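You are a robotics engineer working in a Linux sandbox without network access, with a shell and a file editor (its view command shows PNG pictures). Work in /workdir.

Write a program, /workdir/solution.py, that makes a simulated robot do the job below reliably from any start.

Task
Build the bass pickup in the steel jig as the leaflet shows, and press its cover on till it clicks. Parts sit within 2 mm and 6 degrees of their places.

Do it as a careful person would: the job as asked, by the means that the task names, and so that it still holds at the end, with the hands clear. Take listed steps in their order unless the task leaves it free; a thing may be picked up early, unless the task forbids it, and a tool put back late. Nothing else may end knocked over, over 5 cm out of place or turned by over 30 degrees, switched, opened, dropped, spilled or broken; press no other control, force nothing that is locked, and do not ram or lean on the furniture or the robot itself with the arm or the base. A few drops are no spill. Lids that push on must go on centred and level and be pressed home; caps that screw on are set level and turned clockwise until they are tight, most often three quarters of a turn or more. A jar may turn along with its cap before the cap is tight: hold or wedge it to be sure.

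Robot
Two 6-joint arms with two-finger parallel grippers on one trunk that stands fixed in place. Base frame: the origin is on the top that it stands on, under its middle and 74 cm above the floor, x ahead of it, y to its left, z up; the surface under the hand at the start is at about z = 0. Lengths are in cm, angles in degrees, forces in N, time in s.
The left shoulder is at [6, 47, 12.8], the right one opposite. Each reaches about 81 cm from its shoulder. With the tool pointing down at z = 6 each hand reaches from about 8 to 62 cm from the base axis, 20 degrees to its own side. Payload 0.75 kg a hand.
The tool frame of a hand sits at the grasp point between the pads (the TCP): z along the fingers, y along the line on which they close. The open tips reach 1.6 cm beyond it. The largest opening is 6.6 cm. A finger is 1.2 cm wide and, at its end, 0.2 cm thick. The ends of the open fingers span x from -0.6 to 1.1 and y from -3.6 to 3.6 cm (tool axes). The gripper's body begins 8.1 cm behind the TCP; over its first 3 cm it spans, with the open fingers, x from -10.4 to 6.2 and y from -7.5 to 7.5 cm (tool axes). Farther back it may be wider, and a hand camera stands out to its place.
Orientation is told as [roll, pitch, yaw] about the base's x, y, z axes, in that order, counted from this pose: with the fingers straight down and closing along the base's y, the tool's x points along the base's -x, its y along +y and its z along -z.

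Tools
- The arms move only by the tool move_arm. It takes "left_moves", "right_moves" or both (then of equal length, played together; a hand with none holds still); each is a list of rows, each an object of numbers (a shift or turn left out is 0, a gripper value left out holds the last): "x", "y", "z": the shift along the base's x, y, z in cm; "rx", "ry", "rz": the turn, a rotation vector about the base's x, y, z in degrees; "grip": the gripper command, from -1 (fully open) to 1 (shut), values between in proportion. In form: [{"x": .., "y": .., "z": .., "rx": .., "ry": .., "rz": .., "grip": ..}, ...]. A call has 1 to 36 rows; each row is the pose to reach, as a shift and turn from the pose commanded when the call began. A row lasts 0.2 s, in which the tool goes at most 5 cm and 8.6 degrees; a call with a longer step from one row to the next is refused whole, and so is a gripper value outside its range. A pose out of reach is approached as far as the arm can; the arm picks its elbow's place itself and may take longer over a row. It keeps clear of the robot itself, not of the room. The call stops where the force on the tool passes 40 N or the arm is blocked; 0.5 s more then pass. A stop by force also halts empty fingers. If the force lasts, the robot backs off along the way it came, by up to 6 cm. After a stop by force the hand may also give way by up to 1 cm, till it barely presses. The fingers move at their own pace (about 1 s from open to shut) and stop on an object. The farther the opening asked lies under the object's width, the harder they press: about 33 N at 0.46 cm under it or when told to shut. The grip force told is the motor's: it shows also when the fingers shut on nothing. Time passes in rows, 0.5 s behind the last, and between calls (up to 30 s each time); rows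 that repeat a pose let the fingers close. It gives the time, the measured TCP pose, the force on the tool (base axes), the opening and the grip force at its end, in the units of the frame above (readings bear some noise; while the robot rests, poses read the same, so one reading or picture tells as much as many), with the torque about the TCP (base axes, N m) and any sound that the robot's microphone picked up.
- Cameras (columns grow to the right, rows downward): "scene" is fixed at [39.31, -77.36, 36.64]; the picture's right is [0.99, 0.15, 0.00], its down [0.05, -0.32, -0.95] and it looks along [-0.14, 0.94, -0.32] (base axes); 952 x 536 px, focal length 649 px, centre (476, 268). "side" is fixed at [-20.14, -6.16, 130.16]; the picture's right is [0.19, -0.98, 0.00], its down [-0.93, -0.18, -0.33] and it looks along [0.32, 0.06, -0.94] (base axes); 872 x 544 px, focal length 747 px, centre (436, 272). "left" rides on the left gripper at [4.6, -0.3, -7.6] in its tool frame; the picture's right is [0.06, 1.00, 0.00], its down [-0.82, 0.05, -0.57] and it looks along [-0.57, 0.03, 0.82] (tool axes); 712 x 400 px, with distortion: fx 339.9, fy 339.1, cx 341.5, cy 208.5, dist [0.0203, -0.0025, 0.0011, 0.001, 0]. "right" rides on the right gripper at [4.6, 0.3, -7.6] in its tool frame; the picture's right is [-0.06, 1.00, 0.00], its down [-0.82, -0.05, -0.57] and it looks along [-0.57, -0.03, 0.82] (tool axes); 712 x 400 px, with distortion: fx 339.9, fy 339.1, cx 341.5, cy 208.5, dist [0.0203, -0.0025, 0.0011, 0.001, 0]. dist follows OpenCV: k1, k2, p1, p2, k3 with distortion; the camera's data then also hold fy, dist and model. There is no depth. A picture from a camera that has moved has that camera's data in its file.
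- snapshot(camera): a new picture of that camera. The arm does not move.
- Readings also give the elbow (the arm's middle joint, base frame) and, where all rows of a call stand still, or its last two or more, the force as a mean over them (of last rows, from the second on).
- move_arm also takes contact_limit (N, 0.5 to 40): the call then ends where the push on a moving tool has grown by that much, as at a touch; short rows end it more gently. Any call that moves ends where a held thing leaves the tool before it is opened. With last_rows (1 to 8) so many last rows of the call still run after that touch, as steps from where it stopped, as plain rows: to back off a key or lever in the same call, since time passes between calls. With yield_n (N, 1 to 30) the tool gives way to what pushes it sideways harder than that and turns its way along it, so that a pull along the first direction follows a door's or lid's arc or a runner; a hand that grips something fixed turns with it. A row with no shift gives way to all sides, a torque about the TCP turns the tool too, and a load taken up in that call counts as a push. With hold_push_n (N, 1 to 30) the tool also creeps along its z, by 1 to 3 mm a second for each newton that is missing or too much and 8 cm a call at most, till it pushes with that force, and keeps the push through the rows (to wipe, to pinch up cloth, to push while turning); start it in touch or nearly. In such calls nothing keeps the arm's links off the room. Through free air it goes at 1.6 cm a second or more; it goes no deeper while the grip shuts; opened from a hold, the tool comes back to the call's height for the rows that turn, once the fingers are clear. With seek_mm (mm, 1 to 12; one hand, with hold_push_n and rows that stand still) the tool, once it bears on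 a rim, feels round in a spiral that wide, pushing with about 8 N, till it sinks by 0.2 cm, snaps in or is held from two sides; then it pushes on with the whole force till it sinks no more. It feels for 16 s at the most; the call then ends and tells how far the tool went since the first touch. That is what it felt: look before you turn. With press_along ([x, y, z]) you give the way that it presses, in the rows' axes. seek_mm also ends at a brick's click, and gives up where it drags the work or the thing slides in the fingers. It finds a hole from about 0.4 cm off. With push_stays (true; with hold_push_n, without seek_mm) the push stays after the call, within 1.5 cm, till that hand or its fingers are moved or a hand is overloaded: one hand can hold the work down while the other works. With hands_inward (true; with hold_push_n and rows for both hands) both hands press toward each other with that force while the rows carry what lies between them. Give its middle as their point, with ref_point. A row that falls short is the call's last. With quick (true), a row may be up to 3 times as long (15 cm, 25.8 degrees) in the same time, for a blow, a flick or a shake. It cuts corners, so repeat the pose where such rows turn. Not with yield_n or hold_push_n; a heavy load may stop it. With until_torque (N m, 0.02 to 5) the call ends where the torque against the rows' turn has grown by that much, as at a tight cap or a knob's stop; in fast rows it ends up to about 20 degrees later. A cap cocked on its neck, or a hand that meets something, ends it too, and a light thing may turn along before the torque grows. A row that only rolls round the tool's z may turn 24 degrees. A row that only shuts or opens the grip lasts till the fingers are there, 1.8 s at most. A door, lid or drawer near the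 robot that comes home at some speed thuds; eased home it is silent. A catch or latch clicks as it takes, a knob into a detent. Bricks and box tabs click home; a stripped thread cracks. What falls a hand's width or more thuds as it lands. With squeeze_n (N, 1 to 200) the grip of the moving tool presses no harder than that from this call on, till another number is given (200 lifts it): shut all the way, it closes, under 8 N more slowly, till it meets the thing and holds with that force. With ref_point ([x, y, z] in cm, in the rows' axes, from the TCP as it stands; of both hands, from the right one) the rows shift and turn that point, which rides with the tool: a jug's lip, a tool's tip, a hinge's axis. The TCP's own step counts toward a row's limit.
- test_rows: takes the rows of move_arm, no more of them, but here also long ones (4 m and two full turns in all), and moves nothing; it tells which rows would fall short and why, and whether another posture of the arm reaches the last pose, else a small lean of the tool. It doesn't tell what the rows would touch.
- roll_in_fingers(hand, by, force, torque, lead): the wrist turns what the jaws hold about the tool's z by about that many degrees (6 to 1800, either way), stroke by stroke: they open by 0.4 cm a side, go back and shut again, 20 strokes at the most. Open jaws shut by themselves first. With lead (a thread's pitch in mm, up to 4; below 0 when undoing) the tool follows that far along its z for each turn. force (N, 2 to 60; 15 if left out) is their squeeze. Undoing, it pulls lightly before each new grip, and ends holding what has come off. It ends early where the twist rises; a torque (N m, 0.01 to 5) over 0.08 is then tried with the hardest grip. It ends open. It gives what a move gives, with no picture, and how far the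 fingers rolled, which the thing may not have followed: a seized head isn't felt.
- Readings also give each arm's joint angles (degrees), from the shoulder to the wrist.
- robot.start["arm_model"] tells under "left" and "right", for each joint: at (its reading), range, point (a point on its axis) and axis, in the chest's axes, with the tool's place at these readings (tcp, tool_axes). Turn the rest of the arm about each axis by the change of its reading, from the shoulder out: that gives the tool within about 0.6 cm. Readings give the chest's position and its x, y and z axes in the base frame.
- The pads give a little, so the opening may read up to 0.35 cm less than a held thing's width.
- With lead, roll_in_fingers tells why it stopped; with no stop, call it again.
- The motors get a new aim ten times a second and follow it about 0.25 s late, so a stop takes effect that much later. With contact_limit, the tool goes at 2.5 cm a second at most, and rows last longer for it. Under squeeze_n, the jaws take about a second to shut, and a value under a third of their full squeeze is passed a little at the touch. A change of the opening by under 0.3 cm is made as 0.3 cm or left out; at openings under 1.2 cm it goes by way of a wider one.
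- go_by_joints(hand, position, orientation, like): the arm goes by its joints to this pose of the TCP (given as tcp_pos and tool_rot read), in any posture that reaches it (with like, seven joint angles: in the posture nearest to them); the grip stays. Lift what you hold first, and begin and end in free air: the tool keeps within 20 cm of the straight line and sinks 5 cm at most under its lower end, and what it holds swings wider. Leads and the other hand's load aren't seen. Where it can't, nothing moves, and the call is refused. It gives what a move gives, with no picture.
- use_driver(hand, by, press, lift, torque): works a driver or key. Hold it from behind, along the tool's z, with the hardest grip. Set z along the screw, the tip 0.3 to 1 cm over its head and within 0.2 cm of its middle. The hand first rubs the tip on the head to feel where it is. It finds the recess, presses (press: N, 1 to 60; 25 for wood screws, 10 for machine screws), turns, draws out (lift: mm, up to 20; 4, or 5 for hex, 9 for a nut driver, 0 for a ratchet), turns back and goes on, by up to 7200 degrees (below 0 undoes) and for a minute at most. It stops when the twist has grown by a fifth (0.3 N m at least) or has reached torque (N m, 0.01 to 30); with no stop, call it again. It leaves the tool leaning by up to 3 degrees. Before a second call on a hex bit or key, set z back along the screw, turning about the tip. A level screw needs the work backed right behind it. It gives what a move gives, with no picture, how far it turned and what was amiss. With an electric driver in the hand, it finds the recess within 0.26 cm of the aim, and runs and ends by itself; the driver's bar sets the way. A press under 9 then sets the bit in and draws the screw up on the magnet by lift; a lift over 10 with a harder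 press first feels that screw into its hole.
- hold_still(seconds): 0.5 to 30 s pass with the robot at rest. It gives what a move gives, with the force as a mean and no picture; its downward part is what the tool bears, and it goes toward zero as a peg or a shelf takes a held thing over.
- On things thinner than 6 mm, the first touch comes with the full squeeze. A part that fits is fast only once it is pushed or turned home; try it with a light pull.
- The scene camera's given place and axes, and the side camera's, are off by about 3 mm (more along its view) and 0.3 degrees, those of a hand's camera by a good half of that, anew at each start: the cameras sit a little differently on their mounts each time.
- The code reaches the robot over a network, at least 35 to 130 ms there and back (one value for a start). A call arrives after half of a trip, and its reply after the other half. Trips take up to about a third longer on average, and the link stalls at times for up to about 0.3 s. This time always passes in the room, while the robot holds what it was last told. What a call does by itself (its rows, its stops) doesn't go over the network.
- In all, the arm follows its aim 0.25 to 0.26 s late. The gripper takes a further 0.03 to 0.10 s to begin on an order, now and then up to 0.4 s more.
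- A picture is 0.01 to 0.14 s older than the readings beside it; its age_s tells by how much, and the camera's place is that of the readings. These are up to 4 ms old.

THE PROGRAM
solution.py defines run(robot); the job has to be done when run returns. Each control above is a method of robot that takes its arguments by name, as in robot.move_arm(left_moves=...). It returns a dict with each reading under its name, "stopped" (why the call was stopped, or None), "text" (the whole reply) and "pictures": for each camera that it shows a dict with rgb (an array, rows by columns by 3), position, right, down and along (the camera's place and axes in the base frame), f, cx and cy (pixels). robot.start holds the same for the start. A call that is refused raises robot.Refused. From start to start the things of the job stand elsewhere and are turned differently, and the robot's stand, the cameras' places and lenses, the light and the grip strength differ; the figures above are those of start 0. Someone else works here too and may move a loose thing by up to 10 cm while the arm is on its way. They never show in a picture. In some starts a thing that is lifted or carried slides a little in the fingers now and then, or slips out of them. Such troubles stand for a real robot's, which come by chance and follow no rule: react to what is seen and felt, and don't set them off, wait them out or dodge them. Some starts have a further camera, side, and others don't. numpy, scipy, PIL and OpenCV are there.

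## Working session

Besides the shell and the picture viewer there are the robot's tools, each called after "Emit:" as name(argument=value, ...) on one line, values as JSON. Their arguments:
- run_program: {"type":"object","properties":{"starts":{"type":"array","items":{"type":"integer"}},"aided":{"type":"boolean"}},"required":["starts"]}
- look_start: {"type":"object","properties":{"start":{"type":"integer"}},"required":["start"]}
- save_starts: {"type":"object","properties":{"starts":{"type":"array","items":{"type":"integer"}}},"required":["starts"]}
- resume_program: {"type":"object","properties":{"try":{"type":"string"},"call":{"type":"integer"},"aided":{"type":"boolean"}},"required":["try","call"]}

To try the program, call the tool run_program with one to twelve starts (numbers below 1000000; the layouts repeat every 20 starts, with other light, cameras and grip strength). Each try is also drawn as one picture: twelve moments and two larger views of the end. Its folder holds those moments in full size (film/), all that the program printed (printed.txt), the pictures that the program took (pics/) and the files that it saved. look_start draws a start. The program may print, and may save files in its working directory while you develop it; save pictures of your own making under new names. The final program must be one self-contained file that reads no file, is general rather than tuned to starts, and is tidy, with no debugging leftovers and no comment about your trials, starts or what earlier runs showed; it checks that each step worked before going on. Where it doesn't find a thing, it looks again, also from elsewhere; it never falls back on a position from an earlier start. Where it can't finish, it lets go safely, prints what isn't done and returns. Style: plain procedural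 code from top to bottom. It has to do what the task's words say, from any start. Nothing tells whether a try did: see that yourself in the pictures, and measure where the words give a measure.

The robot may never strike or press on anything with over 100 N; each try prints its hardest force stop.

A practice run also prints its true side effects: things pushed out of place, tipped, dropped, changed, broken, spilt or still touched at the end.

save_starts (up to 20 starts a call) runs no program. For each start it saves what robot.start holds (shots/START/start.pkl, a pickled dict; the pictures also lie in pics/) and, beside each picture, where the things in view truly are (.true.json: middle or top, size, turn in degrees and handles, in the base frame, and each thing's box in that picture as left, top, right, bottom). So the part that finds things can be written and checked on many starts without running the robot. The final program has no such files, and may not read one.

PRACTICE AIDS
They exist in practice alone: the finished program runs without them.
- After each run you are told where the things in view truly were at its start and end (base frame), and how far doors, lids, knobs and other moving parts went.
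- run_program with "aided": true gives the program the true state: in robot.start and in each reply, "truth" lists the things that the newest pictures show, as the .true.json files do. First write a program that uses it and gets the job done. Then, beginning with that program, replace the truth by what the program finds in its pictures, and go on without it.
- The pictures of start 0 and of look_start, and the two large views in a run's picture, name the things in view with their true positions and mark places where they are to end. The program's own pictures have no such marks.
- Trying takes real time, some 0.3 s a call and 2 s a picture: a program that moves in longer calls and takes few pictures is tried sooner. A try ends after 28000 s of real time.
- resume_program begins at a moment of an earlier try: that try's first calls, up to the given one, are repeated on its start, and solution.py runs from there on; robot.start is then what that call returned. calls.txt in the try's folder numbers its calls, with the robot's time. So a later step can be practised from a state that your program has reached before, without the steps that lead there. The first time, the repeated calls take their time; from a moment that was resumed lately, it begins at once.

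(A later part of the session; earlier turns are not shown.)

```bash
cd /workdir; cat parts/p3* parts/p4*
```

```text
# ---------------------------------------------------------------- edge models
# An edge point is a row of position, direction, shade and side. Outlines run anticlockwise.
# The shade tells which side of the edge is darker, the side from where alone it shows.

INSIDE, OUTSIDE = 1, -1


def edge_line(start, end, count, shade=0, side=0):
    start, end = np.array(start, float), np.array(end, float)
    share = (np.arange(count)[:, None] + 0.5) / count
    return np.c_[start + (end - start) * share, np.tile([*unit(end - start), shade, side], (count, 1))]


def edge_sides(x, y, z, half_x, half_y, count, shade=0, side=0):
    return np.vstack([edge_line([x - sign * half_x, y - sign * half_y, z], [x + sign * half_x, y - sign * half_y, z],
                                count, shade, side) for sign in (1, -1)])


def edge_ends(x, y, z, half_x, half_y, count, shade=0, side=0):
    return np.vstack([edge_line([x + sign * half_x, y - sign * half_y, z], [x + sign * half_x, y + sign * half_y, z],
                                count, shade, side) for sign in (1, -1)])


def edge_rectangle(z, half_x, half_y, corner, spacing=0.45, shade=0, side=0):
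    return np.vstack([edge_sides(0, 0, z, half_x - corner, half_y, int(2 * half_x / spacing) + 2, shade, side),
                      edge_ends(0, 0, z, half_x, half_y - corner, int(2 * half_y / spacing) + 2, shade, side)])


def edge_circle(x, y, z, radius, count, shade=0, side=0):
    angle = np.arange(count) * 2 * np.pi / count
    return np.c_[x + radius * np.cos(angle), y + radius * np.sin(angle), np.full(count, z),
                 -np.sin(angle), np.cos(angle), np.tile([0, shade, side], (count, 1))]


def block(x, y, half_x, half_y, bottom, top):
    return [x - half_x, y - half_y, bottom, x + half_x, y + half_y, top]


def model(edges, blocks):
    return {"edges": np.vstack(edges), "blocks": np.array(blocks, float).reshape(-1, 6)}


ROWS = (1.175, -1.175)
HOLES = (-2.7, -0.9, 0.9, 2.7)
PINS = (-4.05, 4.05)
FLOOR, DECK, LEDGE = 0.27, 0.65, 1.05
SIZE = {"jig": (14.4, 9.0, 2.0), "plate": (9.2, 4.6, LEDGE), "bar": (6.0, 1.2, 0.8), "coil": (9.0, 2.2, 1.3),
        "pole": (0.95, 0.95, 1.8), "lying pole": (1.8, 0.95, 0.95), "cover": (9.7, 5.1, 2.3)}
MODELS = {
    "jig": model([edge_rectangle(2, 7.2, 4.49, 0.4, 0.6), edge_rectangle(2, 4.745, 2.447, 0.2, shade=INSIDE)],
                 [block(0, 0, 7.2, 4.5, 0, 1.7)]),
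    "plate": model([edge_ends(0, 0, LEDGE, 4.6, 2.05, 12), edge_sides(0, 0, DECK, 3.2, 2.3, 18),
                    edge_ends(0, 0, LEDGE, 3.42, 2.05, 10, INSIDE, INSIDE), edge_ends(0, 0, DECK, 3.42, 2.05, 10, OUTSIDE, INSIDE),
                    edge_rectangle(0, 4.6, 2.3, 0.3, 0.9, side=OUTSIDE)]
                   + [edge_sides(x, 0, LEDGE, 0.35, 2.3, 4) for x in (-4.0, 4.0)]
                   + [edge_ends(0, y, DECK - 0.07, 3.035, 0.5, 4, INSIDE, INSIDE) for y in ROWS]
                   + [edge_ends(0, y, FLOOR, 3.035, 0.5, 4, OUTSIDE, INSIDE) for y in ROWS]
                   + [edge_sides(0, y, FLOOR, 2.8, 0.63, 10, OUTSIDE, INSIDE) for y in ROWS]
                   + [edge_sides(0, y, DECK, 2.8, 0.725, 10, INSIDE) for y in ROWS],
                   [block(0, 0, 4.6, 2.3, 0, FLOOR), block(0, 0, 4.6, 0.44, 0, DECK)]
                   + [block(0, y, 4.6, 0.195, 0, DECK) for y in (-2.105, 2.105)]
                   + [block(x, 0, 0.59, 2.3, 0, LEDGE) for x in (-4.01, 4.01)]
                   + [block(x, y, 0.15, 0.15, 0, 1.8) for x in PINS for y in ROWS]),
    "bar": model([edge_sides(0, 0, 0.8, 2.8, 0.6, 18), edge_ends(0, 0, 0.8, 3, 0.5, 7),
                  edge_rectangle(0, 3, 0.6, 0.1, side=OUTSIDE)], [block(0, 0, 3, 0.6, 0, 0.8)]),
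    "coil": model([edge_sides(0, 0, 1.27, 3.9, 1.097, 20), edge_ends(0, 0, 1.27, 4.5, 0.55, 7),
                   edge_rectangle(0, 4.5, 1.1, 0.55, 0.9, side=OUTSIDE)]
                  + [edge_circle(x, 0, 1.3, 0.57, 14, INSIDE, OUTSIDE) for x in HOLES]
                  + [edge_circle(x, 0, 1.22, 0.49, 12, INSIDE, INSIDE) for x in HOLES]
                  + [edge_circle(x, 0, 1.3, 0.182, 8) for x in PINS],
                  [block(0, 0, 4.5, 1.1, 0, 1.2)]),
    "pole": model([edge_circle(0, 0, 1.8, 0.41, 24)], [block(0, 0, 0.42, 0.42, 0, 1.8)]),
    "lying pole": model([np.zeros((36, 8))], [block(0, 0, 0.9, 0.475, 0, 0.95)]),
    "cover": model([edge_rectangle(2.3, 4.85, 2.55, 0.35), edge_rectangle(0, 4.85, 2.55, 0.35, 0.7, side=OUTSIDE)]
                   + [edge_circle(x, y, 2.3, 0.535, 12, INSIDE) for x in HOLES for y in ROWS],
                   [block(0, 0, 4.85, 2.55, 0, 2.3)]),
}
POLE_TOP = model([edge_circle(0, 0, 1.8, 0.41, 32, side=OUTSIDE), edge_circle(0, 0, 1.735, 0.475, 32, side=INSIDE)], [])
HELD_POLE = model([POLE_TOP["edges"], edge_circle(0, 0, 0.065, 0.475, 40, side=OUTSIDE)]
                  + [edge_line([0, y, 0.15], [0, y, 0.9], 4) for y in (-0.475, 0.475)], [])

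# The corners of a fingertip and the ways in which the finger's edges run up from them, in the
# tool frame, for the finger on the +y side of a shut gripper.
TIP_FRONT, TIP_BACK = np.array([0.84, 0.0, 1.6]), np.array([-0.125, 0.0, 1.6])
UP_FRONT, UP_BACK = np.array([0.205, 0.416, -1.0]), np.array([-0.348, 0.093, -1.0])
TIP_THICKNESS = np.array([0.0, 0.296, 0.0])
PINCH = (TIP_FRONT + TIP_BACK) / 2


def on_finger(points, opening, side):
    return (np.asarray(points) + [0, opening / 2, 0]) * [1, side, 1]


def finger_model(opening):
    lines = ((TIP_FRONT + TIP_THICKNESS + 3 * UP_FRONT, TIP_FRONT + TIP_THICKNESS + 0.3 * UP_FRONT, 14),
             (0.85 * TIP_FRONT + 0.15 * TIP_BACK, 0.15 * TIP_FRONT + 0.85 * TIP_BACK, 8),
             (TIP_BACK + 0.3 * UP_BACK, TIP_BACK + 3 * UP_BACK, 14))
    return model([edge_line(*on_finger(ends, opening, side), count, side)
                  for *ends, count in lines for side in (1, -1)], [])


def block_corners(box):
    return np.stack(grid(box[[0, 3]], box[[1, 4]], box[[2, 5]]), 1)


# ---------------------------------------------------------------- pictures

def picture_pose(picture):
    pose = shift(*picture["position"])
    left, _, right = np.linalg.svd(np.c_[picture["right"], picture["down"], picture["along"]])
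    pose[:3, :3] = left @ right
    return pose


def project(view, points):
    """The pixels of points given in the camera's frame."""
    depth = np.maximum(points[..., 2], 0.3)
    x, y = points[..., 0] / depth, points[..., 1] / depth
    k1, k2, p1, p2, k3 = view["dist"]
    r = np.minimum(x * x + y * y, 3)
    grow = 1 + r * (k1 + r * (k2 + r * k3))
    return np.stack([x * grow + 2 * p1 * x * y + p2 * (r + 2 * x * x),
                     y * grow + p1 * (r + 2 * y * y) + 2 * p2 * x * y], -1) * view["focal"] + view["centre"]


def without(view, outlines, margin):
    """The view with the hulls of some point sets (in the camera's frame) masked out."""
    covered = np.zeros_like(view["free"])
    for points in outlines:
        cv2.fillConvexPoly(covered, cv2.convexHull(np.round(project(view, points)).astype(np.int32)), 1)
    covered = cv2.dilate(covered, cv2.getStructuringElement(cv2.MORPH_ELLIPSE, (2 * margin + 1,) * 2))
    return dict(view, free=view["free"] & (1 - covered))


def make_view(hand, picture, opening):
    view = {"hand": hand, "opening": opening, "image": picture["rgb"].astype(np.float32), "cache": {},
            "q": backward(hand, picture_pose(picture) @ invert(arms[hand]["mount"])),
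            "focal": np.array([picture["f"], picture.get("fy", picture["f"])]),
            "centre": np.array([picture["cx"], picture["cy"]]), "dist": picture.get("dist", np.zeros(5)),
            "free": np.ones(picture["rgb"].shape[:2], np.uint8)}
    blade = [TIP_FRONT, TIP_BACK, TIP_FRONT + TIP_THICKNESS, TIP_FRONT + TIP_THICKNESS + 6 * UP_FRONT,
             TIP_BACK + 7 * UP_BACK, TIP_FRONT + 7 * UP_FRONT * [1, 0.22, 1]]
    carriage = [[2.8, 0.55, -4.5], [2.8, 3.2, -4.5], [2.0, 0.45, -3.6], [0.5, 0.6, -6.5], [0.5, 3.2, -6.5]]
    to_camera = invert(camera_mount(hand))
    return without(view, [apply(to_camera, on_finger(points, opening, side))
                          for points in (blade, carriage) for side in (1, -1)], 4)


def look(hand):
    return make_view(hand, state["robot"].snapshot(camera=hand)["pictures"][hand], read_opening(hand))


def hidden(blocks, points, eye):
    """Which points lie behind one of the blocks, seen from the eye."""
    if not len(blocks):
        return np.zeros(len(points), bool)
    ray = eye - points
    ray = np.where(abs(ray) < 1e-9, 1e-9, ray)
    low, high = (blocks[:, None, :3] + 0.035 - points) / ray, (blocks[:, None, 3:] - 0.035 - points) / ray
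    enter, leave = np.minimum(low, high).max(2), np.maximum(low, high).min(2)
    return ((leave > np.maximum(enter, 0)) & (enter < 1)).any(0)


def lying_outline(eye):
    """The flanks of a lying pole and the upper rims of its ends, seen from the eye."""
    facing = np.arctan2(eye[2] - 0.475, eye[1])
    edges = [edge_line(*([x, 0.46 * np.cos(angle), 0.475 + 0.46 * np.sin(angle)] for x in (-0.7, 0.7)), 9)
             for angle in (facing - 1.54, facing + 1.54)]
    angle = facing + np.linspace(-1.1, 1.1, 9)
    return np.vstack(edges + [np.c_[np.full(9, x), 0.44 * np.cos(angle), 0.475 + 0.44 * np.sin(angle),
                                    np.zeros(9), -np.sin(angle), np.cos(angle), np.zeros((9, 2))] for x in (-0.88, 0.88)])


def edges_in_view(view, shape, pose):
    """The edge points of a shape that face the camera, with their pixels and directions there."""
    edges, eye = shape["edges"], invert(pose)[:3, 3]
    if shape is MODELS["lying pole"]:
        edges = lying_outline(eye)
    else:
        edges = edges[edges[:, 7] * np.cross(edges[:, 3:6], eye - edges[:, :3])[:, 2] >= 0]
        edges = edges[~hidden(shape["blocks"], edges[:, :3], eye)]
    pixels = project(view, apply(pose, edges[:, :3]))
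    return edges, pixels, unit(project(view, apply(pose, edges[:, :3] + 0.01 * edges[:, 3:6])) - pixels)


def is_free(view, pixels):
    height, width = view["free"].shape
    x, y = np.moveaxis(np.round(pixels).astype(int), -1, 0)
    inside = (x > 2) & (x < width - 3) & (y > 2) & (y < height - 3)
    return inside & (view["free"][np.clip(y, 0, height - 1), np.clip(x, 0, width - 1)] > 0)


def measure_edges(view, shape, pose, reach):
    """Looks across each edge of a shape for the picture's edge: points, normals, offsets, contrasts."""
    edges, pixels, along = edges_in_view(view, shape, pose)
    keep = is_free(view, pixels)
    edges, pixels, along = edges[keep], pixels[keep], along[keep]
    normal = np.c_[-along[:, 1], along[:, 0]]
    if not len(edges):
        return edges[:, :3], normal, np.zeros(0), np.zeros(0)
    steps = np.arange(-reach - 1.5, reach + 1.6, 0.5)
    profile = sum(cv2.remap(view["image"], ((pixels + side * along)[:, None] + steps[:, None] * normal[:, None])
                            .astype(np.float32), None, cv2.INTER_CUBIC, borderMode=cv2.BORDER_REPLICATE)
                  for side in (-1, 0, 1)) / 3
    change, steps = profile[:, 3:] - profile[:, :-3], (steps[3:] + steps[:-3]) / 2
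    contrast = np.linalg.norm(change, axis=2) / (profile.mean((1, 2))[:, None] + 30)
    contrast[edges[:, 6:7] * change.sum(2) < 0] = 0
    middle = contrast[:, 1:-1]
    peaks = (middle >= contrast[:, :-2]) & (middle > contrast[:, 2:]) & (middle > 0.02)
    merit = peaks * np.sqrt(middle) * np.exp(-0.5 * (steps[1:-1] / (0.6 * reach)) ** 2)
    best, index = merit.argmax(1) + 1, np.arange(len(edges))
    before, at, after = (contrast[index, best + k] for k in (-1, 0, 1))
    offset = steps[best] + np.clip(0.25 * (before - after) / np.minimum(before - 2 * at + after, -1e-9), -0.5, 0.5)
    return edges[:, :3], normal, offset, np.where(merit.max(1) > 0, at, 0)


def fit(view, shape, pose, doubt, pivot=(0, 0, 0), reaches=(6, 4, 3, 2, 2)):
    """Fits a shape's pose in the camera's frame to the picture's edges.

    doubt is the likely error of the given pose, as a twist about a pivot in the shape's frame. The result
    tells the pose, how many edge points were in view and which share of them the picture bears out.
    """
    expected, lever = pose, np.eye(6)
    lever[:3, 3:] = np.cross(np.eye(3), pivot).T
    prior = lever.T @ np.diag(1 / np.square(doubt)) @ lever
    for reach in reaches:
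        points, normal, offset, contrast = measure_edges(view, shape, pose, reach)
        seen = apply(pose, points)
        pull = normal * view["focal"] / seen[:, 2:]
        pull = np.c_[pull, -(pull * seen[:, :2]).sum(1) / seen[:, 2]] @ pose[:3, :3]
        slope = np.c_[pull, np.cross(points, pull)]
        step, astray = np.zeros(6), to_twist(invert(expected) @ pose)
        for scale in (0.5 * reach, 0.3 * reach, max(0.2 * reach, 0.5)):
            weight = np.minimum(contrast / 0.15, 1) / (1 + ((offset - slope @ step) / scale) ** 2) ** 2
            knowledge = (slope.T * weight) @ slope + prior
            step = np.linalg.solve(knowledge, slope.T @ (weight * offset) - prior @ astray)
        pose = pose @ from_twist(step)
    agree = np.minimum(contrast / 0.06, 1) * (abs(offset - slope @ step) < 0.8)
    return {"pose": pose, "count": len(points), "share": agree.sum() / max(len(points), 1), "knowledge": knowledge}


def edge_maps(view):
    """How near each pixel is to an edge, for eight directions of the edge."""
    if "edges" not in view["cache"]:
        image = cv2.GaussianBlur(view["image"], (0, 0), 1.0)
        dx, dy = cv2.Sobel(image, -1, 1, 0) / 8, cv2.Sobel(image, -1, 0, 1) / 8
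        xx, xy, yy = (dx * dx).sum(2), (dx * dy).sum(2), (dy * dy).sum(2)
        contrast = np.sqrt(xx + yy) / (cv2.GaussianBlur(image.mean(2), (0, 0), 3) + 30)
        strength, angle = np.clip((contrast - 0.012) / 0.05, 0, 1), 0.5 * np.arctan2(2 * xy, xx - yy)
        view["cache"]["edges"] = np.array([
            cv2.GaussianBlur(cv2.dilate((strength * np.cos(angle - k * np.pi / 8) ** 8).astype(np.float32),
                                        np.ones((3, 3))), (0, 0), 1.2) for k in range(8)])
    return view["cache"]["edges"]


def slide(view, shape, poses, radius, count):
    """Slides each pose across the picture and returns the few that match its edges best."""
    maps, found = edge_maps(view), []
    steps = np.arange(-radius, radius + 1, 2)
    offsets = np.stack(grid(steps, steps), 1)
    for pose in poses:
        _, pixels, along = edges_in_view(view, shape, pose)
        direction = np.round(np.arctan2(-along[:, 0], along[:, 1]) / (np.pi / 8)).astype(int) % 8
        moved = np.round(pixels[:, None] + offsets).astype(int)
        free = is_free(view, moved)
        moved *= free[..., None]
        score = (maps[direction[:, None], moved[..., 1], moved[..., 0]] * free).sum(0) / (free.sum(0) + 0.2 * len(pixels))
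        score = score.astype(np.float32).reshape(len(steps), -1)
        peaks = np.flatnonzero(score == cv2.dilate(score, np.ones((5, 5))))
        for k in peaks[np.argsort(-score.ravel()[peaks])[:2]]:
            sideways = np.append(offsets[k] / view["focal"] * pose[2, 3], 0)
< truncated lines 272-280 >
    """The best fit of a shape near any of some guessed poses."""
    return max((fit(view, shape, pose, doubt, pivot, (4, 3, 2, 2))
                for pose in slide(view, shape, poses, radius, count)), key=merit)


def track(view, shape, poses, doubt, radius, pivot=(0, 0, 0)):
    """The fit of a shape at the first pose, unless one farther off is clearly better."""
    near = fit(view, shape, poses[0], doubt, pivot)
    far = locate(view, shape, poses, doubt, radius, 3, pivot)
    return far if merit(far) > 1.15 * merit(near) else near


# ---------------------------------------------------------------- finding things

CELL = 0.25
MAP_X, MAP_Y = np.arange(-6, 64, CELL), np.arange(-52, 52, CELL)
BOARD, RACK = 0.9, 1.6
LEAFLET_LEAN = 0.65
COLOUR = {"jig": "steel", "plate": "red", "cover": "pale", "coil": "dull", "bar": "dull"}
NEEDED = {"cover": 1, "plate": 1, "coil": 2, "bar": 2, "pole": 8}
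HALF_TURN = turn(2, 180)


def colours(view):
    """Masks of the kinds of surface in a view, judged against the table's green."""
    if "colours" not in view["cache"]:
        logs = np.log(cv2.GaussianBlur(view["image"], (0, 0), 1.0) + 6)
        tone = np.dstack([logs[..., 0] - logs[..., 1], logs[..., 2] - logs[..., 1], logs[..., 1]])
        table = (tone[..., 0] < -0.1) & (tone[..., 0] + tone[..., 1] < -0.27) & (view["free"] > 0)
        if table.sum() > 4000:
            arms[view["hand"]]["table tone"] = np.median(tone[table], 0)
        red, blue, light = np.moveaxis(tone - arms[view["hand"]]["table tone"], -1, 0)
        grey = (blue > 0.09) & (red > 0.1) & (red < 0.45)
        view["cache"]["colours"] = {
            "wood": (red > 0.42) & (red < 0.66) & (blue < 0.06) & (blue > -0.25),
            "red": (red > 0.72) & (blue > -0.27),
            "steel": grey & (light > -0.3),
            "dull": (grey & (light < 0.45)) | ((light < -0.9) & (red > 0.1)),
            "pale": (red > 0.17) & (red < 0.42) & (blue > -0.15) & (light > 0.1)}
    return view["cache"]["colours"]


def top_view(view, colour, height):
    """A map of a level plane: 1 where it shows that colour, -1 where another, 0 where it is not seen."""
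    x, y = grid(MAP_X, MAP_Y)
    seen = apply(invert(camera_pose(view)), np.c_[x, y, np.full(len(x), height)])
    pixels = project(view, seen)
    pixels[(seen[:, 2] < 3) | (np.linalg.norm(seen, axis=1) > 48)] = -9
    signs = ((colours(view)[colour] * 2.0 - 1) * view["free"]).astype(np.float32)
    return cv2.remap(signs, pixels.reshape(len(MAP_X), -1, 2).astype(np.float32), None, cv2.INTER_LINEAR)


def on_plane(view, pixels, height):
    """Where the rays through some pixels meet a level plane."""
    camera = camera_pose(view)
    matrix = np.array([[view["focal"][0], 0, view["centre"][0]], [0, view["focal"][1], view["centre"][1]], [0, 0, 1]])
    flat = cv2.undistortPoints(np.reshape(pixels, (-1, 1, 2)).astype(float), matrix, np.array(view["dist"], float))[:, 0]
    rays = np.c_[flat, np.ones(len(flat))] @ camera[:3, :3].T
    return camera[:3, 3] + rays * (height - camera[2, 3]) / np.minimum(rays[:, 2:], -1e-3)


def on_table(x, y):
    """Whether a place is clear of the leaflet and of the robot's own mast and feet."""
    foot, right, left = state["leaflet"]
    return (((x < foot) | ((x < foot + 10) & ((y < right) | (y > left))))
            & (np.hypot(x, y) > 6.5) & (np.hypot(x - 6, abs(y) - 47) > 11.5))


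def rectangles(view, kind, count):
    """The places and headings at which a patch of a part's colour and outline shows best."""
    length, width, height = SIZE[kind]
    plane = top_view(view, COLOUR[kind], {"jig": 0, "bar": RACK}.get(kind, 0.6) + height)
    plane *= on_table(MAP_X[:, None], MAP_Y)
    rows, columns = np.nonzero(plane > 0.5)
    if len(rows) * CELL ** 2 < 0.3 * length * width:
        return []
    reach = int(length / 2 / CELL) + 10
    top, left = max(rows.min() - reach, 0), max(columns.min() - reach, 0)
    plane = plane[top:rows.max() + reach, left:columns.max() + reach]
    x, y = np.mgrid[-reach:reach + 1, -reach:reach + 1] * CELL
    yaws, scores = np.arange(0, 180, 7.5), []
    for angle in np.radians(yaws):
        beyond = np.maximum(abs(x * np.cos(angle) + y * np.sin(angle)) - length / 2,
                            abs(y * np.cos(angle) - x * np.sin(angle)) - width / 2)
        inside, around = beyond < 0, (beyond > 0.2) & (beyond < 0.8)
        kernel = 0.6 * inside / inside.sum() - 0.4 * around / around.sum()
        scores.append(cv2.filter2D(plane, -1, kernel.astype(np.float32), borderType=cv2.BORDER_CONSTANT))
    best, yaw = np.max(scores, 0), yaws[np.argmax(scores, 0)]
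    peaks = np.argwhere((best == cv2.dilate(best, np.ones((9, 9)))) & (best > 0.42))
    return [(MAP_X[top + i], MAP_Y[left + j], yaw[i, j]) for i, j in sorted(peaks, key=lambda at: -best[tuple(at)])[:count]]


def resting_poses(kind, x, y, yaw):
    """The ways in which a part may lie there: flat, or tipped over the edge of a board."""
    flat = {"jig": (0,), "bar": (0, BOARD, RACK)}.get(kind, (0, BOARD))
    tips = {"jig": (), "bar": (), "coil": (-30, -14, 14, 30)}.get(kind, (-13, 13))
    middle = SIZE[kind][2] / 2
    return [shift(x, y, z + middle) @ lean @ turn(2, yaw + twist) @ shift(z=-middle)
            for z, lean in [(z, np.eye(4)) for z in flat] + [(0.8, turn(axis, tip)) for axis in (0, 1) for tip in tips]
            for twist in (-4, 0, 4)]


def spread_of(view, kind, match):
    """How far a fitted pose may be off: by the fit itself and, the farther away, by the arm's errors."""
    eye = invert(match["pose"])[:3, 3]
    spread = np.linalg.inv(match["knowledge"]) + np.diag([0.02 + 0.0003 * eye @ eye] * 3 + [0.0001 * eye @ eye] * 3) ** 2
    if "pole" in kind:
        sight = unit(eye - [0, 0, SIZE[kind][2]])
        spread[:3, :3] += 0.4 * np.outer(sight, sight)
    return spread


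def colour_agrees(view, kind, pose):
    """Whether a part's top has its colour at this pose, and what lies around it has not."""
    length, width, height = SIZE[kind]
    inside = edge_rectangle(DECK if kind == "plate" else height, length / 2 - 0.3, width / 2 - 0.3, 0.2)
    around = edge_rectangle(height, length / 2 + 0.8, width / 2 + 0.8, 0.2)
    shares = []
    for points in (inside, around):
        pixels = project(view, apply(pose, points[:, :3]))
        x, y = np.round(pixels[is_free(view, pixels)]).astype(int).T
        shares.append(colours(view)[COLOUR[kind]][y, x].sum() / max(len(x), 1))
    return shares[0] > 0.75 and shares[1] < 0.45


def ground(point):
    return BOARD if any(np.all(abs(invert(pose) @ [*point[:2], 0, 1])[:2] < half) for pose, half in state["boards"]) else 0


def spot_parts(view, kind):
    """The fits of all parts of a kind that show clearly in a view."""
    to_camera, found = invert(camera_pose(view)), []
    for x, y, yaw in rectangles(view, kind, 4 if COLOUR[kind] == "dull" else 2):
        poses = [to_camera @ pose for pose in resting_poses(kind, x, y, yaw)]
        radius = int(np.clip(550 / poses[0][2, 3], 14, 44))
        lean = 0.01 if kind == "bar" else 0.25
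        match = locate(view, MODELS[kind], poses, [1, 1, 0.8, lean, lean, 0.2], radius, 6, (0, 0, SIZE[kind][2]))
        if match["share"] > (0.72 if kind == "bar" else 0.62) and match["count"] > 0.35 * len(MODELS[kind]["edges"]) \
                and colour_agrees(view, kind, match["pose"]):
            found.append(match)
    return found


def shines_along(view, pose):
    """Whether bare steel shows along a lying pole at this pose."""
    along, across = grid(np.linspace(-0.65, 0.65, 6), np.linspace(-0.3, 0.3, 5))
    pixels = project(view, apply(pose, np.c_[along, across, np.full(len(along), 0.7)]))
    free = is_free(view, pixels)
    x, y = np.round(pixels * free[:, None]).astype(int).T
    return (colours(view)["steel"][y, x] & free).reshape(6, 5).any(1).sum() >= 4


def spot_poles(view):
    """The kinds and fits of the poles in a view: small patches of bare steel that are end faces or flanks."""
    to_camera, found = invert(camera_pose(view)), []
    mask = cv2.morphologyEx(colours(view)["steel"] * view["free"], cv2.MORPH_OPEN, np.ones((3, 3)))
    _, _, stats, middles = cv2.connectedComponentsWithStats(mask)
    for area, middle in zip(stats[1:, 4], middles[1:]):
        standing, lying = (to_camera @ shift(*on_plane(view, middle, ground(on_plane(view, middle, z + 0.45)[0]) + z)[0])
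                           @ shift(z=-z) for z in (1.8, 0.8))
        scale = view["focal"][0] / max(standing[2, 3] - 1.5, 3)
        if scale < 7 or not 0.15 < area / scale ** 2 < 2.5:
            continue
        match = locate(view, MODELS["pole"], [standing], [1, 1, 0.35, 0.02, 0.02, 0.01], int(0.7 * scale), 2)
        if match["share"] > 0.7 and match["count"] >= 18:
            found.append(("pole", match))
            continue
        match = locate(view, MODELS["lying pole"], lying @ turn(2, np.arange(0, 180, 15)),
                       [1, 1, 0.3, 0.01, 0.02, 0.2], int(0.5 * scale), 3, (0, 0, 0.475))
        if match["share"] > 0.66 and match["count"] >= 27 and shines_along(view, match["pose"]):
            found.append(("lying pole", match))
    return found


def middle_of(thing):
    return (thing["pose"] @ [0, 0, SIZE[thing["kind"]][2] / 2, 1])[:3]


def covers(thing, point, margin):
    """Whether a point lies over a thing's outline."""
    local = invert(thing["pose"]) @ [*point[:2], middle_of(thing)[2], 1]
    return np.all(abs(local[:2]) < np.array(SIZE[thing["kind"]][:2]) / 2 + margin)


def update(thing, pose, spread):
    """Merges a new measurement into what is known of a thing, or starts afresh if the two disagree."""
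    if pose[:3, 0] @ thing["pose"][:3, 0] < 0:
        flip = np.diag([-1.0, -1, 1] * 2)
        pose, spread = pose @ HALF_TURN, flip @ spread @ flip
    change = to_twist(invert(thing["pose"]) @ pose)
    weight = np.linalg.inv(thing["spread"] + spread)
    if change @ weight @ change > 30:
        thing.update(pose=pose, spread=spread)
        return
    gain = thing["spread"] @ weight
    thing.update(pose=thing["pose"] @ from_twist(gain @ change),
                 spread=(np.eye(6) - gain) @ thing["spread"] + np.diag([0.04] * 3 + [0.004] * 3) ** 2)


def forget(thing):
    state["things"] = [other for other in state["things"] if other is not thing]


def missing(kind):
    return NEEDED[kind] - sum(built == kind for built, _ in state["built"])


def notice(views, skip=None):
    """Adds the loose parts that show in some views to the list of things."""
    jig = {"kind": "jig", "pose": jig_pose()}
    for view, sought in ((view, sought) for sought in NEEDED if missing(sought) for view in views):
        for kind, match in spot_poles(view) if sought == "pole" else [(sought, match) for match in spot_parts(view, sought)]:
            new = {"kind": kind, "pose": camera_pose(view) @ match["pose"], "spread": spread_of(view, kind, match),
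                   "merit": merit(match)}
            middle = middle_of(new)
            if not -0.8 < middle[2] - SIZE[kind][2] / 2 < 2.6 or not on_table(*middle[:2]) or covers(jig, middle, 0.5) \
                    or any(covers(thing, middle, 0) for thing in state["things"]
                           if sought not in thing["kind"] and SIZE[thing["kind"]][0] > SIZE[kind][0]):
                continue
            old = next((thing for thing in state["things"] if sought in thing["kind"] and covers(thing, middle, 0.6)), None)
            if old is None or (old is not skip and (old["kind"], kind) == ("lying pole", "pole")):
                forget(old)
                state["things"].append(new)
            elif old is not skip and old["kind"] == kind and new["merit"] > 0.8 * old["merit"]:
                update(old, new["pose"], new["spread"])
                old["merit"] = max(old["merit"], new["merit"])


def map_table(views):
    """Finds the two boards and the foot of the leaflet that leans behind the jig."""
    square = np.ones((5, 5), np.uint8)
    paper = sum(cv2.morphologyEx(((top_view(view, "steel", 0) > 0.5) | (top_view(view, "pale", 0) > 0.5)).astype(np.uint8),
                                 cv2.MORPH_OPEN, square) for view in views) > 0
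    paper[MAP_X < state["jig"][0] + 8] = False
    rows = np.flatnonzero(paper[:, abs(MAP_Y - state["jig"][1]) < 9].sum(1) * CELL > 8)
    if len(rows):
        edge = MAP_Y[paper[rows[0]:rows[0] + 8].any(0) & (abs(MAP_Y - state["jig"][1]) < 32)]
        state["leaflet"] = MAP_X[rows[0]] - CELL, edge.min() - 0.5, edge.max() + 0.5
    planes = np.array([top_view(view, "wood", BOARD) for view in views])
    wood = ((planes > 0.5).sum(0) > 0.4 * (planes != 0).sum(0)) & (MAP_X < state["leaflet"][0])[:, None]
    wood = cv2.morphologyEx(cv2.morphologyEx(wood.astype(np.uint8), cv2.MORPH_OPEN, square), cv2.MORPH_CLOSE, square)
    state["boards"] = []
    for side in (1, -1):
        rows, columns = np.nonzero(wood * ((MAP_Y - state["jig"][1]) * side > 0))
        if len(rows) * CELL ** 2 > 50:
            middle, size, yaw = cv2.minAreaRect(np.c_[MAP_X[rows], MAP_Y[columns]].astype(np.float32))
            state["boards"].append((shift(*middle) @ turn(2, yaw), np.array(size) / 2 + CELL / 2))


def weight_of(match, length, angle):
    spread = np.linalg.inv(match["knowledge"]) + np.diag([length] * 3 + [angle] * 3) ** 2
    return np.linalg.cholesky(np.linalg.inv(spread)).T


def sight_fingers(views):
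    """Measures how the camera sits on the hand, from the fingers' outline against the brightest of some views."""
    hand, image = views[0]["hand"], np.max([view["image"] for view in views], 0)
    view = dict(views[0], image=image, free=np.ones_like(views[0]["free"]))
    match = max((fit(view, finger_model(view["opening"]), guess @ invert(arms[hand]["mount"]),
                     [0.3, 0.3, 0.4, 0.005, 0.005, 0.005], reaches=(14, 10, 6, 4, 3, 2, 2))
                 for guess in shift(*grid([-0.3, 0, 0.3], [-0.25, 0, 0.25]))), key=merit)
    if match["share"] > 0.75:
        arms[hand]["finger sightings"] = [(match["pose"], weight_of(match, 0.012, 0.01))]
        arms[hand]["errors"][14:] = to_twist(invert(match["pose"] @ arms[hand]["mount"]))


def sight_jig(view):
    """Looks for the empty jig in a view and, if it shows, improves the calibration with it."""
    for match in sorted(spot_parts(view, "jig"), key=merit)[-1:]:
        pose = camera_pose(view) @ match["pose"]
        if abs(pose[2, 3]) > 3 or tilt(pose) > 12:
            return False
        if "jig" not in state:
            state["jig"] = np.array([pose[0, 3], pose[1, 3], heading(pose) % 180])
        if np.linalg.norm(pose[:2, 3] - state["jig"][:2]) > 7:
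            return False
        if pose[:3, 0] @ jig_pose()[:3, 0] < 0:
            match = fit(view, MODELS["jig"], match["pose"] @ HALF_TURN, [1, 1, 1, 0.2, 0.2, 0.2], reaches=(2, 2))
        arms[view["hand"]]["jig sightings"].append((view["q"], match["pose"], weight_of(match, 0.03, 0.002)))
        calibrate()
        return True
    return False
```

```bash
cd /workdir; cat parts/p5* parts/p6*; cat harness.py
```

```text
# ---------------------------------------------------------------- planning

GRIP_DEPTH = {"plate": 0.45, "bar": 0.42, "coil": 0.4, "pole": 0.55, "lying pole": 0.72, "cover": 0.9}
GRIP_SPOTS = {"plate": {-4.0: 0, 4.0: 0.5}, "bar": {0.0: 0}, "coil": {-1.0: 0, 0.5: 0.2, -2.5: 0.5, 2.5: 0.9},
              "pole": {0.0: 0}, "lying pole": {0.0: 0, -0.3: 0.2, 0.3: 0.2, -0.55: 0.5, 0.55: 0.5}, "cover": {-3.2: 0, -1.0: 1.0, 1.0: 1.2, 3.2: 1.2}}
GAP_TO_TAKE, GAP_TO_LET_GO = 1.1, 0.5
STANDING_PITCH = 36
POCKET_FLOOR = 1.75


def seat_of(kind, number):
    """Where a part belongs, in the jig's frame, given how the base plate was seen to sit."""
    x, y, z = {"plate": (0, 0, 0), "bar": (0, ROWS[number % 2], FLOOR), "coil": (0, ROWS[number % 2], LEDGE),
               "pole": (HOLES[number % 4], ROWS[number // 4], LEDGE), "cover": (0, 0, 0.25)}[kind]
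    return state["offset"] @ shift(x, y, POCKET_FLOOR + z)


def gripper_points(opening):
    """Points on the fingers, and on the rest of the gripper, in the tool frame."""
    up, across, outer, side = grid([0, 0.4, 0.8, 1.3, 2, 3, 4.5], [0, 0.5, 1], [0, 1], [1, -1])
    fingers = np.c_[(1 - across) * (TIP_BACK[0] - 0.42 * up) + across * (TIP_FRONT[0] + 0.2 * up),
                    side * (opening / 2 + outer * (0.22 + 0.42 * up)), 1.6 - up]
    corners = ((2.9, opening / 2 + 3.2, -4), (-2.5, opening / 2 + 3.2, -4), (3, 7.5, -8.1), (-4.3, 7.5, -8.1),
               (-7, 5, -8.6), (-10.5, 4, -9.1), (-11.4, 4, -11.8), (5.3, 2.5, -7.4), (6.2, 2.5, -8.7))
    return fingers, np.array([(x, y, z) for x, half, z in corners for y in np.linspace(-half, half, int(half) + 1)])


def obstacles(skip=None):
    """Everything on the table but one thing, as poses with boxes."""
    boxes = [(pose, block(0, 0, *half - 0.25, -1, BOARD)) for pose, half in state["boards"]]
    if "jig" in state:
        boxes.append((jig_pose(), block(0, 0, 7.2, 4.5, -1, 2)))
    posed = [(thing["kind"], thing["pose"]) for thing in state["things"] if thing is not skip]
    for kind, pose in posed + [(kind, jig_pose() @ seat_of(kind, number)) for kind, number in state["built"]]:
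        boxes += [(pose, box) for box in MODELS[kind]["blocks"]]
    return boxes


def before_leaflet(points):
    return (state["leaflet"][0] + LEAFLET_LEAN * points[..., 2] - points[..., 0]) / np.hypot(1, LEAFLET_LEAN)


def room_at(points, skip=None, reach=2):
    """How far points are from the things on the table, as far as that is within reach."""
    beside = np.maximum(state["leaflet"][1] - points[..., 1], points[..., 1] - state["leaflet"][2])
    room = np.minimum(np.maximum(before_leaflet(points), beside) - 0.5, np.hypot(points[..., 0], points[..., 1]) - 5.5)
    low, high = points.reshape(-1, 3).min(0), points.reshape(-1, 3).max(0)
    for pose, box in obstacles(skip):
        corners = apply(pose, block_corners(np.array(box)))
        if np.all(corners.min(0) < high + reach) and np.all(corners.max(0) > low - reach):
            local = apply(invert(pose), points)
            room = np.minimum(room, np.maximum(box[:3] - local, local - box[3:]).max(-1))
    return room


def room_around(tools, opening, skip=None):
    """How much free room the gripper has at each of some poses."""
    fingers, rest = gripper_points(opening)
    points = apply(tools, np.vstack([fingers, rest]))
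    room = np.minimum(points[..., 2], room_at(points, skip))
    return np.minimum(room[..., :len(fingers)].min(-1), room[..., len(fingers):].min(-1) - 0.7)


def posture_cost(hand, tools):
    """Grows as the joints near their limits at a pose or just above it, and is endless beyond them."""
    cost = 0
    for lift in (0, 2.5):
        q = joints_for(hand, shift(z=lift) @ tools)
        room = np.minimum(q - JOINT_LOW, JOINT_HIGH - q) / [2.5, 8, 28, 20, 8, 10]
        cost = cost + np.where(room.min(-1) > 0, (np.clip(1 - room, 0, 1) ** 2).sum(-1), np.inf)
    return cost


def crowding_cost(room):
    return np.where(room > 0.06, np.clip(1 - room / 0.7, 0, 1) ** 2 * 2, np.inf)


def spins(kind):
    return np.arange(0, 360, 15 if kind == "pole" else 180)


def grasp_pose(kind, spin, spot, pitch, roll):
    """The tool's pose in the frame of the part that it pinches."""
    height = SIZE[kind][2] - GRIP_DEPTH[kind] + 0.35 * abs(np.sin(np.radians(pitch)))
    return turn(2, spin) @ shift(spot, 0, height) @ turn(0, roll) @ turn(1, pitch) @ TOOL_DOWN @ shift(*-PINCH)


def plan_placing(hand, kind, grasp, seat):
    """The cost of the best way to bring a held part to its seat, and the turn of the part about the seat for it."""
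    spin, lean = grid(spins(kind), [0] if kind == "pole" else [0, 2.5, 5])
    level = shift(*-seat[:3, 3]) @ seat
    turns = invert(level) @ turn(1, lean) @ level @ turn(2, spin)
    tools = seat @ turns @ grasp
    room = room_around(shift(z=0.7) @ tools, SIZE[kind][1] + GAP_TO_LET_GO)
    cost = posture_cost(hand, tools) + 0.3 * crowding_cost(room) + (lean / 3.5) ** 2
    if kind == "pole":
        cost += 0.4 * (tools[:, :3, 1] @ seat[:3, 0]) ** 2
    return cost.min(), turns[cost.argmin()]


def plan_grasp(thing, seat, keep=None):
    """The best hand, grasp and opening for taking a thing to its seat. A kept plan is left only for a much better one."""
    kind, plans = thing["kind"], []
    spots, pitches = GRIP_SPOTS[kind], np.arange(-32, 33, 8)
    if kind == "lying pole":
        pitches = np.array([-24, -12, 0, 12, 24, STANDING_PITCH])
    spin, spot, pitch, roll = grid(spins(kind), list(spots), pitches, [0] if "pole" in kind else [0, -5, 5, -10, 10])
    grasps = grasp_pose(kind, spin, spot, pitch, roll)
    tools = thing["pose"] @ grasps
    cost = np.array([spots[at] for at in spot]) + ((pitch - (8 if kind == "pole" else 2)) / 26) ** 2 + (roll / 6) ** 2
    if kind == "lying pole":
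        cost = np.where(pitch == STANDING_PITCH, np.where(spot == 0, -1.5, np.inf), cost)
    openings = np.minimum(SIZE[kind][1] + np.array([GAP_TO_TAKE, 0.6, 0]), WIDEST)
    wide, narrow, shut = (room_around(tools, opening, thing) for opening in openings)
    crowding = np.array([crowding_cost(np.minimum(wide, shut)), crowding_cost(np.minimum(narrow, shut)) + 1.5])
    for hand in SIDE:
        total = cost + crowding.min(0) + posture_cost(hand, tools)
        for at, angle in zip(*grid(list(spots), pitches)):
            chosen = (spot == at) & (pitch == angle)
            if kind != "lying pole" and np.isfinite(total[chosen]).any():
                total[chosen] += plan_placing(hand, kind, grasp_pose(kind, 0, at, angle, 0), seat)[0]
        total += 0.4 * (hand != state.get("working", hand)) + 0.5 * (tools[:, 1, 3] * SIDE[hand] < -20)
        if keep and keep[0] == hand:
            total -= 0.8 * np.exp(-(np.linalg.norm(to_twist(invert(keep[1]) @ tools)[:, 3:], axis=1) / 0.25) ** 2)
        best = total.argmin()
        plans.append((total[best], hand, grasps[best], openings[crowding[:, best].argmin()]))
    cost, *plan = min(plans, key=lambda plan: plan[0])
    if not np.isfinite(cost):
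        raise Trouble("neither hand can take the %s where it lies" % kind)
    return plan


def clear_place(hand, kind, grasps):
    """The best pose on the bare table for a part that is to be held there in each of some ways."""
    x, y, yaw = grid(np.arange(9, 50, 2.0), np.arange(-40, 44, 2.0), np.arange(0, 360, 30))
    poses, here = shift(x, y) @ turn(2, yaw), tool_now(hand)
    room = room_at(poses[:, :3, 3], reach=99) - SIZE[kind][0] / 2
    cost = (np.where(on_table(x, y) & (room > 1.2) & (y * SIDE[hand] > -18), np.clip(1 - room / 4, 0, 1), np.inf)
            + np.hypot(x - here[0, 3], y - here[1, 3]) / 30 + sum(posture_cost(hand, poses @ grasp) for grasp in grasps))
    best = np.argsort(cost)[:1500]
    cost = cost[best] + sum(crowding_cost(room_around(shift(z=0.3) @ poses[best] @ grasp, SIZE[kind][1] + GAP_TO_TAKE) - 0.3)
                            for grasp in grasps)
    if not np.isfinite(cost.min()):
        raise Trouble("there is no room to put the %s down" % kind)
    return poses[best[cost.argmin()]]


def raised(tools, points):
    """The poses lifted until the gripper and its load pass over the table's things and clear of the leaflet."""
    tops = [apply(pose, block_corners(np.array(box)))[:, 2].max() for pose, box in obstacles()]
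    points = apply(tools, points)
    lift = np.maximum(max(tops + [3.4]) + 1 - points[..., 2],
                      (1.2 - before_leaflet(points)) * np.hypot(1, LEAFLET_LEAN) / LEAFLET_LEAN)
    return shift(z=np.clip(lift.max(-1), 0, 22)) @ tools


def within_limits(q):
    return np.clip(q, JOINT_LOW, JOINT_HIGH)


def travel(hand, goal, opening=None, load=None):
    """Lifts the tool, takes it across by its joints and lowers it to a pose."""
    points = np.vstack(gripper_points(max(opening or 0, read_opening(hand))) + (() if load is None else (load,)))
    start = tool_now(hand)
    ends = within_limits(joints_for(hand, raised(np.array([start, goal]), points)))
    length = np.linalg.norm(to_twist(invert(start) @ goal)[:3])
    count = int(max(length / 3.8, abs(ends[1] - ends[0]).max() / 6)) + 2
    across = raised(tool_pose(hand, np.linspace(*ends, count + 1)), points)
    rise, sink = ([shift(*(high - low)[:3, 3] * share) @ low for share in (0.15, 0.5, 0.85) if high[2, 3] > low[2, 3] + 0.5]
                  for low, high in ((start, across[0]), (goal, across[-1])))
    follow(hand, within_limits(joints_for(hand, np.array(rise + list(across) + sink[::-1] + [goal]))), opening, learn=0.3)


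def viewpoint(x, y, z, pitch, yaw=0):
    return shift(x, y, z) @ turn(2, yaw) @ turn(1, pitch) @ TOOL_DOWN


def park(hand):
    travel(hand, viewpoint(20, 41 * SIDE[hand], 22, 20))


def take_turn(hand):
    """Makes room for one hand by parking the other."""
    if state.get("working", hand) != hand:
        park(state["working"])
    state["working"] = hand


# ---------------------------------------------------------------- looking around

LANES = {"left": (36, 23, 10), "right": (-30, -18, -6)}


def sweep(hand, rows, aside=0):
    """Takes pictures of one side of the table from some rows of viewpoints."""
    take_turn(hand)
    views, lanes = [], LANES[hand]
    for x in rows:
        for y in lanes:
            travel(hand, viewpoint(x, y + aside * SIDE[hand], 20, 30 if x < 20 else 25), WIDEST)
            views.append(look(hand))
        lanes = lanes[::-1]
    return views


def study_jig(hand):
    """Looks at the jig from several sides, which tells the errors of this arm."""
    take_turn(hand)
    views = []
    pitch, back, aside = grid([-20, -5, 10, 25], [-2, 0, 2], [-4, 0, 4])
    for yaw, height, liked in ((0, 13, 25), (90, 9, 10), (130, 12, -5), (-90, 9, -5), (-45, 11, 10)):
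        tools = shift(*state["jig"][:2]) @ turn(2, yaw * SIDE[hand]) @ viewpoint(back + 2 - 0.14 * pitch, aside, height, pitch)
        cost = (posture_cost(hand, tools) + ((pitch - liked) / 25) ** 2 + (back / 4) ** 2 + (aside / 5) ** 2
                + np.where(room_around(tools, WIDEST) > 2.5, 0, np.inf))
        if np.isfinite(cost.min()):
            travel(hand, tools[cost.argmin()], WIDEST)
            views.append(look(hand))
            sight_jig(views[-1])
    if len(arms[hand]["jig sightings"]) < 2 or not arms[hand]["finger sightings"]:
        raise Trouble("the %s camera cannot make out the jig and its own fingers" % hand)


def survey():
    """Finds the jig, calibrates both arms on it and maps the table."""
    for hand in SIDE:
        first = make_view(hand, state["robot"].start["pictures"][hand], read_opening(hand))
        park(hand)
        sight_fingers([first, look(hand)])
    views = []
    for aside in (0, -6):
        for hand in SIDE:
            views += sweep(hand, (14 - aside, 30), aside)
            sight_fingers(views[-6:])
            for view in views[-6:]:
                sight_jig(view)
        if "jig" in state:
            break
    else:
        raise Trouble("the jig is nowhere to be seen")
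    map_table(views)
    for hand in ("right", "left"):
        take_turn(hand)
        if state["leaflet"][0] > 44:
            views += sweep(hand, (min(state["leaflet"][0] - 8, 46),))
        study_jig(hand)
    map_table(views)
    notice(views)


def look_at(x, y, height):
    """Looks down on a place from as nearly over it as a hand gets."""
    pitch, yaw, back, aside = grid([25, 10, -5], [0, -35, 35], [0, -4, -8, 4], [0, -4, 4])
    tools = shift(x + back, y + aside) @ turn(2, yaw) @ viewpoint(-0.45 * (25 - pitch) - 2, 0, height, pitch)
    cost = (((25 - pitch) / 25) ** 2 + (yaw / 70) ** 2 + (back / 5) ** 2 + (aside / 5) ** 2
            + np.where(room_around(tools, WIDEST) > 2, 0, np.inf))
    costs = {hand: cost + posture_cost(hand, tools) + 1.5 * (hand != state["working"])
             + np.where(tools[:, 1, 3] * SIDE[hand] > -22, 0, np.inf) for hand in SIDE}
    hand = min(costs, key=lambda hand: costs[hand].min())
    if not np.isfinite(costs[hand].min()):
        return []
    take_turn(hand)
    travel(hand, tools[costs[hand].argmin()], WIDEST)
    return [look(hand)]


def look_about(point):
    """Looks for things that have come to lie near a place."""
    notice([view for aside in (-6, 6) for view in look_at(point[0], point[1] + aside, 16)])


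def search(kind, attempt):
    """Looks over the table again, from new places, until another part of this kind shows."""
    def count():
        return sum(kind in thing["kind"] for thing in state["things"])

    known, side = count(), -1 if kind in ("pole", "cover") else 1
    rows = np.arange(12 + 4 * (attempt % 3), min(state["leaflet"][0] + 3, 56), 12)
    for lane in (1, 2, 3, 0, -1, -2, -3):
        for x in rows:
            notice(look_at(x, state["jig"][1] + side * (11 * lane + 4 * (attempt % 3 - 1)), 15))
            if count() > known:
                return
        rows = rows[::-1]


"dev only: logs what prog does"
import sys,time,pickle,copy,traceback,builtins;sys.path.insert(0,'/workdir')
import numpy as np,prog
np.set_printoptions(suppress=True,precision=2,linewidth=200)
LOG=[];CALLS=[0];LINES=[];TRUTH=[[]]
NAME={'plate':'base plate','bar':'ferrite bar','coil':'wound coil','pole':'pole piece','lying pole':'pole piece','cover':'pickup cover'}
def say(*a):
    l='%4.0f #%d v%d '%(prog.state['reply']['time'],CALLS[0],len(LOG)-1)+' '.join(str(x) for x in a)
    open('log.txt','a').write(l+'\n')
def snap_state(): return copy.deepcopy(({k:v for k,v in prog.state.items() if k not in('robot','reply')},prog.arms))
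def wrap(name,after=None,before=None):
    if not hasattr(prog,name): return
    f=getattr(prog,name)
    def g(*a,**k):
        if before: before(*a,**k)
        try: r=f(*a,**k)
        except prog.Trouble as e:
            if not getattr(e,'said',0): say('TROUBLE in',name,e);e.said=1
            raise
        if after: after(r,*a,**k)
        return r
    setattr(prog,name,g)
class Proxy:
    def __init__(s,r): s.r=r;s.start=r.start;s.Refused=r.Refused
    def __getattr__(s,n):
        f=getattr(s.r,n)
        def g(**k):
            CALLS[0]+=1;r=f(**k)
            if n=='snapshot':
                h=k['camera'];p=dict(r['pictures'][h]);import cv2
                p['png']=cv2.imencode('.png',p.pop('rgb'),[cv2.IMWRITE_PNG_COMPRESSION,1])[1];TRUTH[0]=r.get('truth') or []
                LOG.append(dict(hand=h,pic=p,opening=prog.read_opening(h) if h in prog.SIDE else 0,state=snap_state(),fits=[],truth=r.get('truth'),call=CALLS[0],by=sys._getframe(2).f_code.co_name))
            elif 'hold_push_n' in k: say('PUSH',k['hold_push_n'],list(r),r['text'].replace('\n',' / '))
            elif r.get('stopped') or any(w in r['text'].lower() for w in('click','thud','sound','heard')):
                say('REPLY',n,r.get('stopped'),[l for l in r['text'].split('\n') if any(w in l.lower() for w in('click','thud','sound','heard'))])
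            return r
        return g
def tw(T):
    t=prog.to_twist(T);return 'mm %s deg %s'%(np.round(t[:3]*10,1),np.round(np.degrees(t[3:]),1))
def tr(kind,pose):
    T=TRUTH[0]['things'] if isinstance(TRUTH[0],dict) else TRUTH[0]
    m=prog.apply(pose,[[0,0,0.9 if kind=='plate' else prog.SIZE[kind][2]/2]])[0]
    T=[t for t in T if t.get('name')==NAME[kind]]
    if not T: return ''
    t=min(T,key=lambda t:np.linalg.norm(m-t['centre']));return '| est-true %s tilt %.0f/%s'%(np.round(m-t['centre'],1),prog.tilt(pose),t.get('tilt'))
def setup():
    best={};P=prog;S=prog.state
    def mer(r,m): best.setdefault('l',[]).append((r,m['share'],m['count']))
    wrap('merit',mer)
    def b():
        m=max(best.get('l',[(0,0,0)]));return 'sh %.2f/%d'%m[1:]
    def clr(*a,**k): best.clear()
    def keep(tag,shape,pose): LOG[-1]['fits'].append((tag,shape,pose))
    N={}
    def work(r,v,*a): keep('work',P.work_model(),r);N['work']='work %s %s'%(np.round((P.invert(P.jig_pose())@P.camera_pose(v)@r)[:3,3]*10,1),b())
    wrap('see_work',work,clr)
    def h0(v): clr();N['g']=S['held'][2]
    def held(r,v):
        h,k,g=S['held'];keep('held',P.HELD_POLE if k=='pole' else P.MODELS[k],P.invert(g@P.camera_mount(h)))
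        say('   held',tw(N['g']@P.invert(g)),b(),'pinch',P.apply(g,[P.PINCH])[0],'w',v['opening'])
    wrap('see_held',held,h0)
    wrap('take_aim',lambda r,*a:say('  aim side %.2f h %.2f'%r[1:],N['work'],tr(S['held'][1],P.tool_now(S['held'][0])@P.invert(S['held'][2])),'F',S['reply'][S['held'][0]+'_force']))
    wrap('see_again',lambda r,v,t:(keep('again',t['kind'],P.invert(P.camera_pose(v))@t['pose']),say('  again %.2f'%r,t['kind'],P.middle_of(t),b(),tr(t['kind'],t['pose']))),clr)
    wrap('settle',lambda r,*a,**k:say('   settle mm',np.round(r[:3]*10,1),np.round(np.degrees(r[3:]),1)))
    wrap('pick_up',lambda r,t,*a:say(' picked',S['held'][0],'w',P.read_opening(S['held'][0]),'pinch',P.apply(S['held'][2],[P.PINCH])[0],'axis',S['held'][2][:3,2],'q',P.read_joints(S['held'][0]).round(0)))
    wrap('release_height',lambda r,*a:say('   lift %.2f'%r))
    wrap('clear_place',lambda r,h,k,g:say(' place',k,r[:2,3],round(P.heading(r))))
    wrap('see_seated',lambda r,v,k,s:(r is not None and keep('insp',k,LOG[-1]['fits'][-1][2]@s@r),say(' seated',k,None if r is None else tw(r),b(),tr(k,P.jig_pose()@s@(np.eye(4) if r is None else r)))))
    wrap('measure_offset',lambda r,v:say(' offset',tw(S['offset'])))
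    def check(k='press',n=0):
        say('PART',k,n);pickle.dump(snap_state(),open('ck_%d.pkl'%CALLS[0],'wb'))
    wrap('fit_part',None,check);wrap('press_cover',lambda r:say('clicked',r),check)
    def things(): return ' '.join('%s%s%.2f'%(t['kind'][:2],np.round(P.middle_of(t),1),t['merit']) for t in S['things'])
    wrap('survey',lambda r:say('survey jig',S['jig'],'leaflet',np.round(S['leaflet'],1),[(p[:2,3],round(P.heading(p)),h) for p,h in S['boards']],[len(P.arms[h]['jig sightings']) for h in P.SIDE],things()))
    wrap('look_about',lambda r,p:say(' looked about',p,things()))
    wrap('search',lambda r,*a:say(' searched',a,things()))
    for n in ('insert','glide','travel','send','plan_grasp','approach','inspect','put_down'): wrap(n)
def go(robot,body=None):
    setup();t=time.time()
    try: (body or prog.run)(Proxy(robot))
    except Exception: print(traceback.format_exc()[-900:])
    pickle.dump(LOG,open('log.pkl','wb'))
    print('end t',prog.state['reply']['time'],'real',round(time.time()-t),'built',len(prog.state['built']))
```

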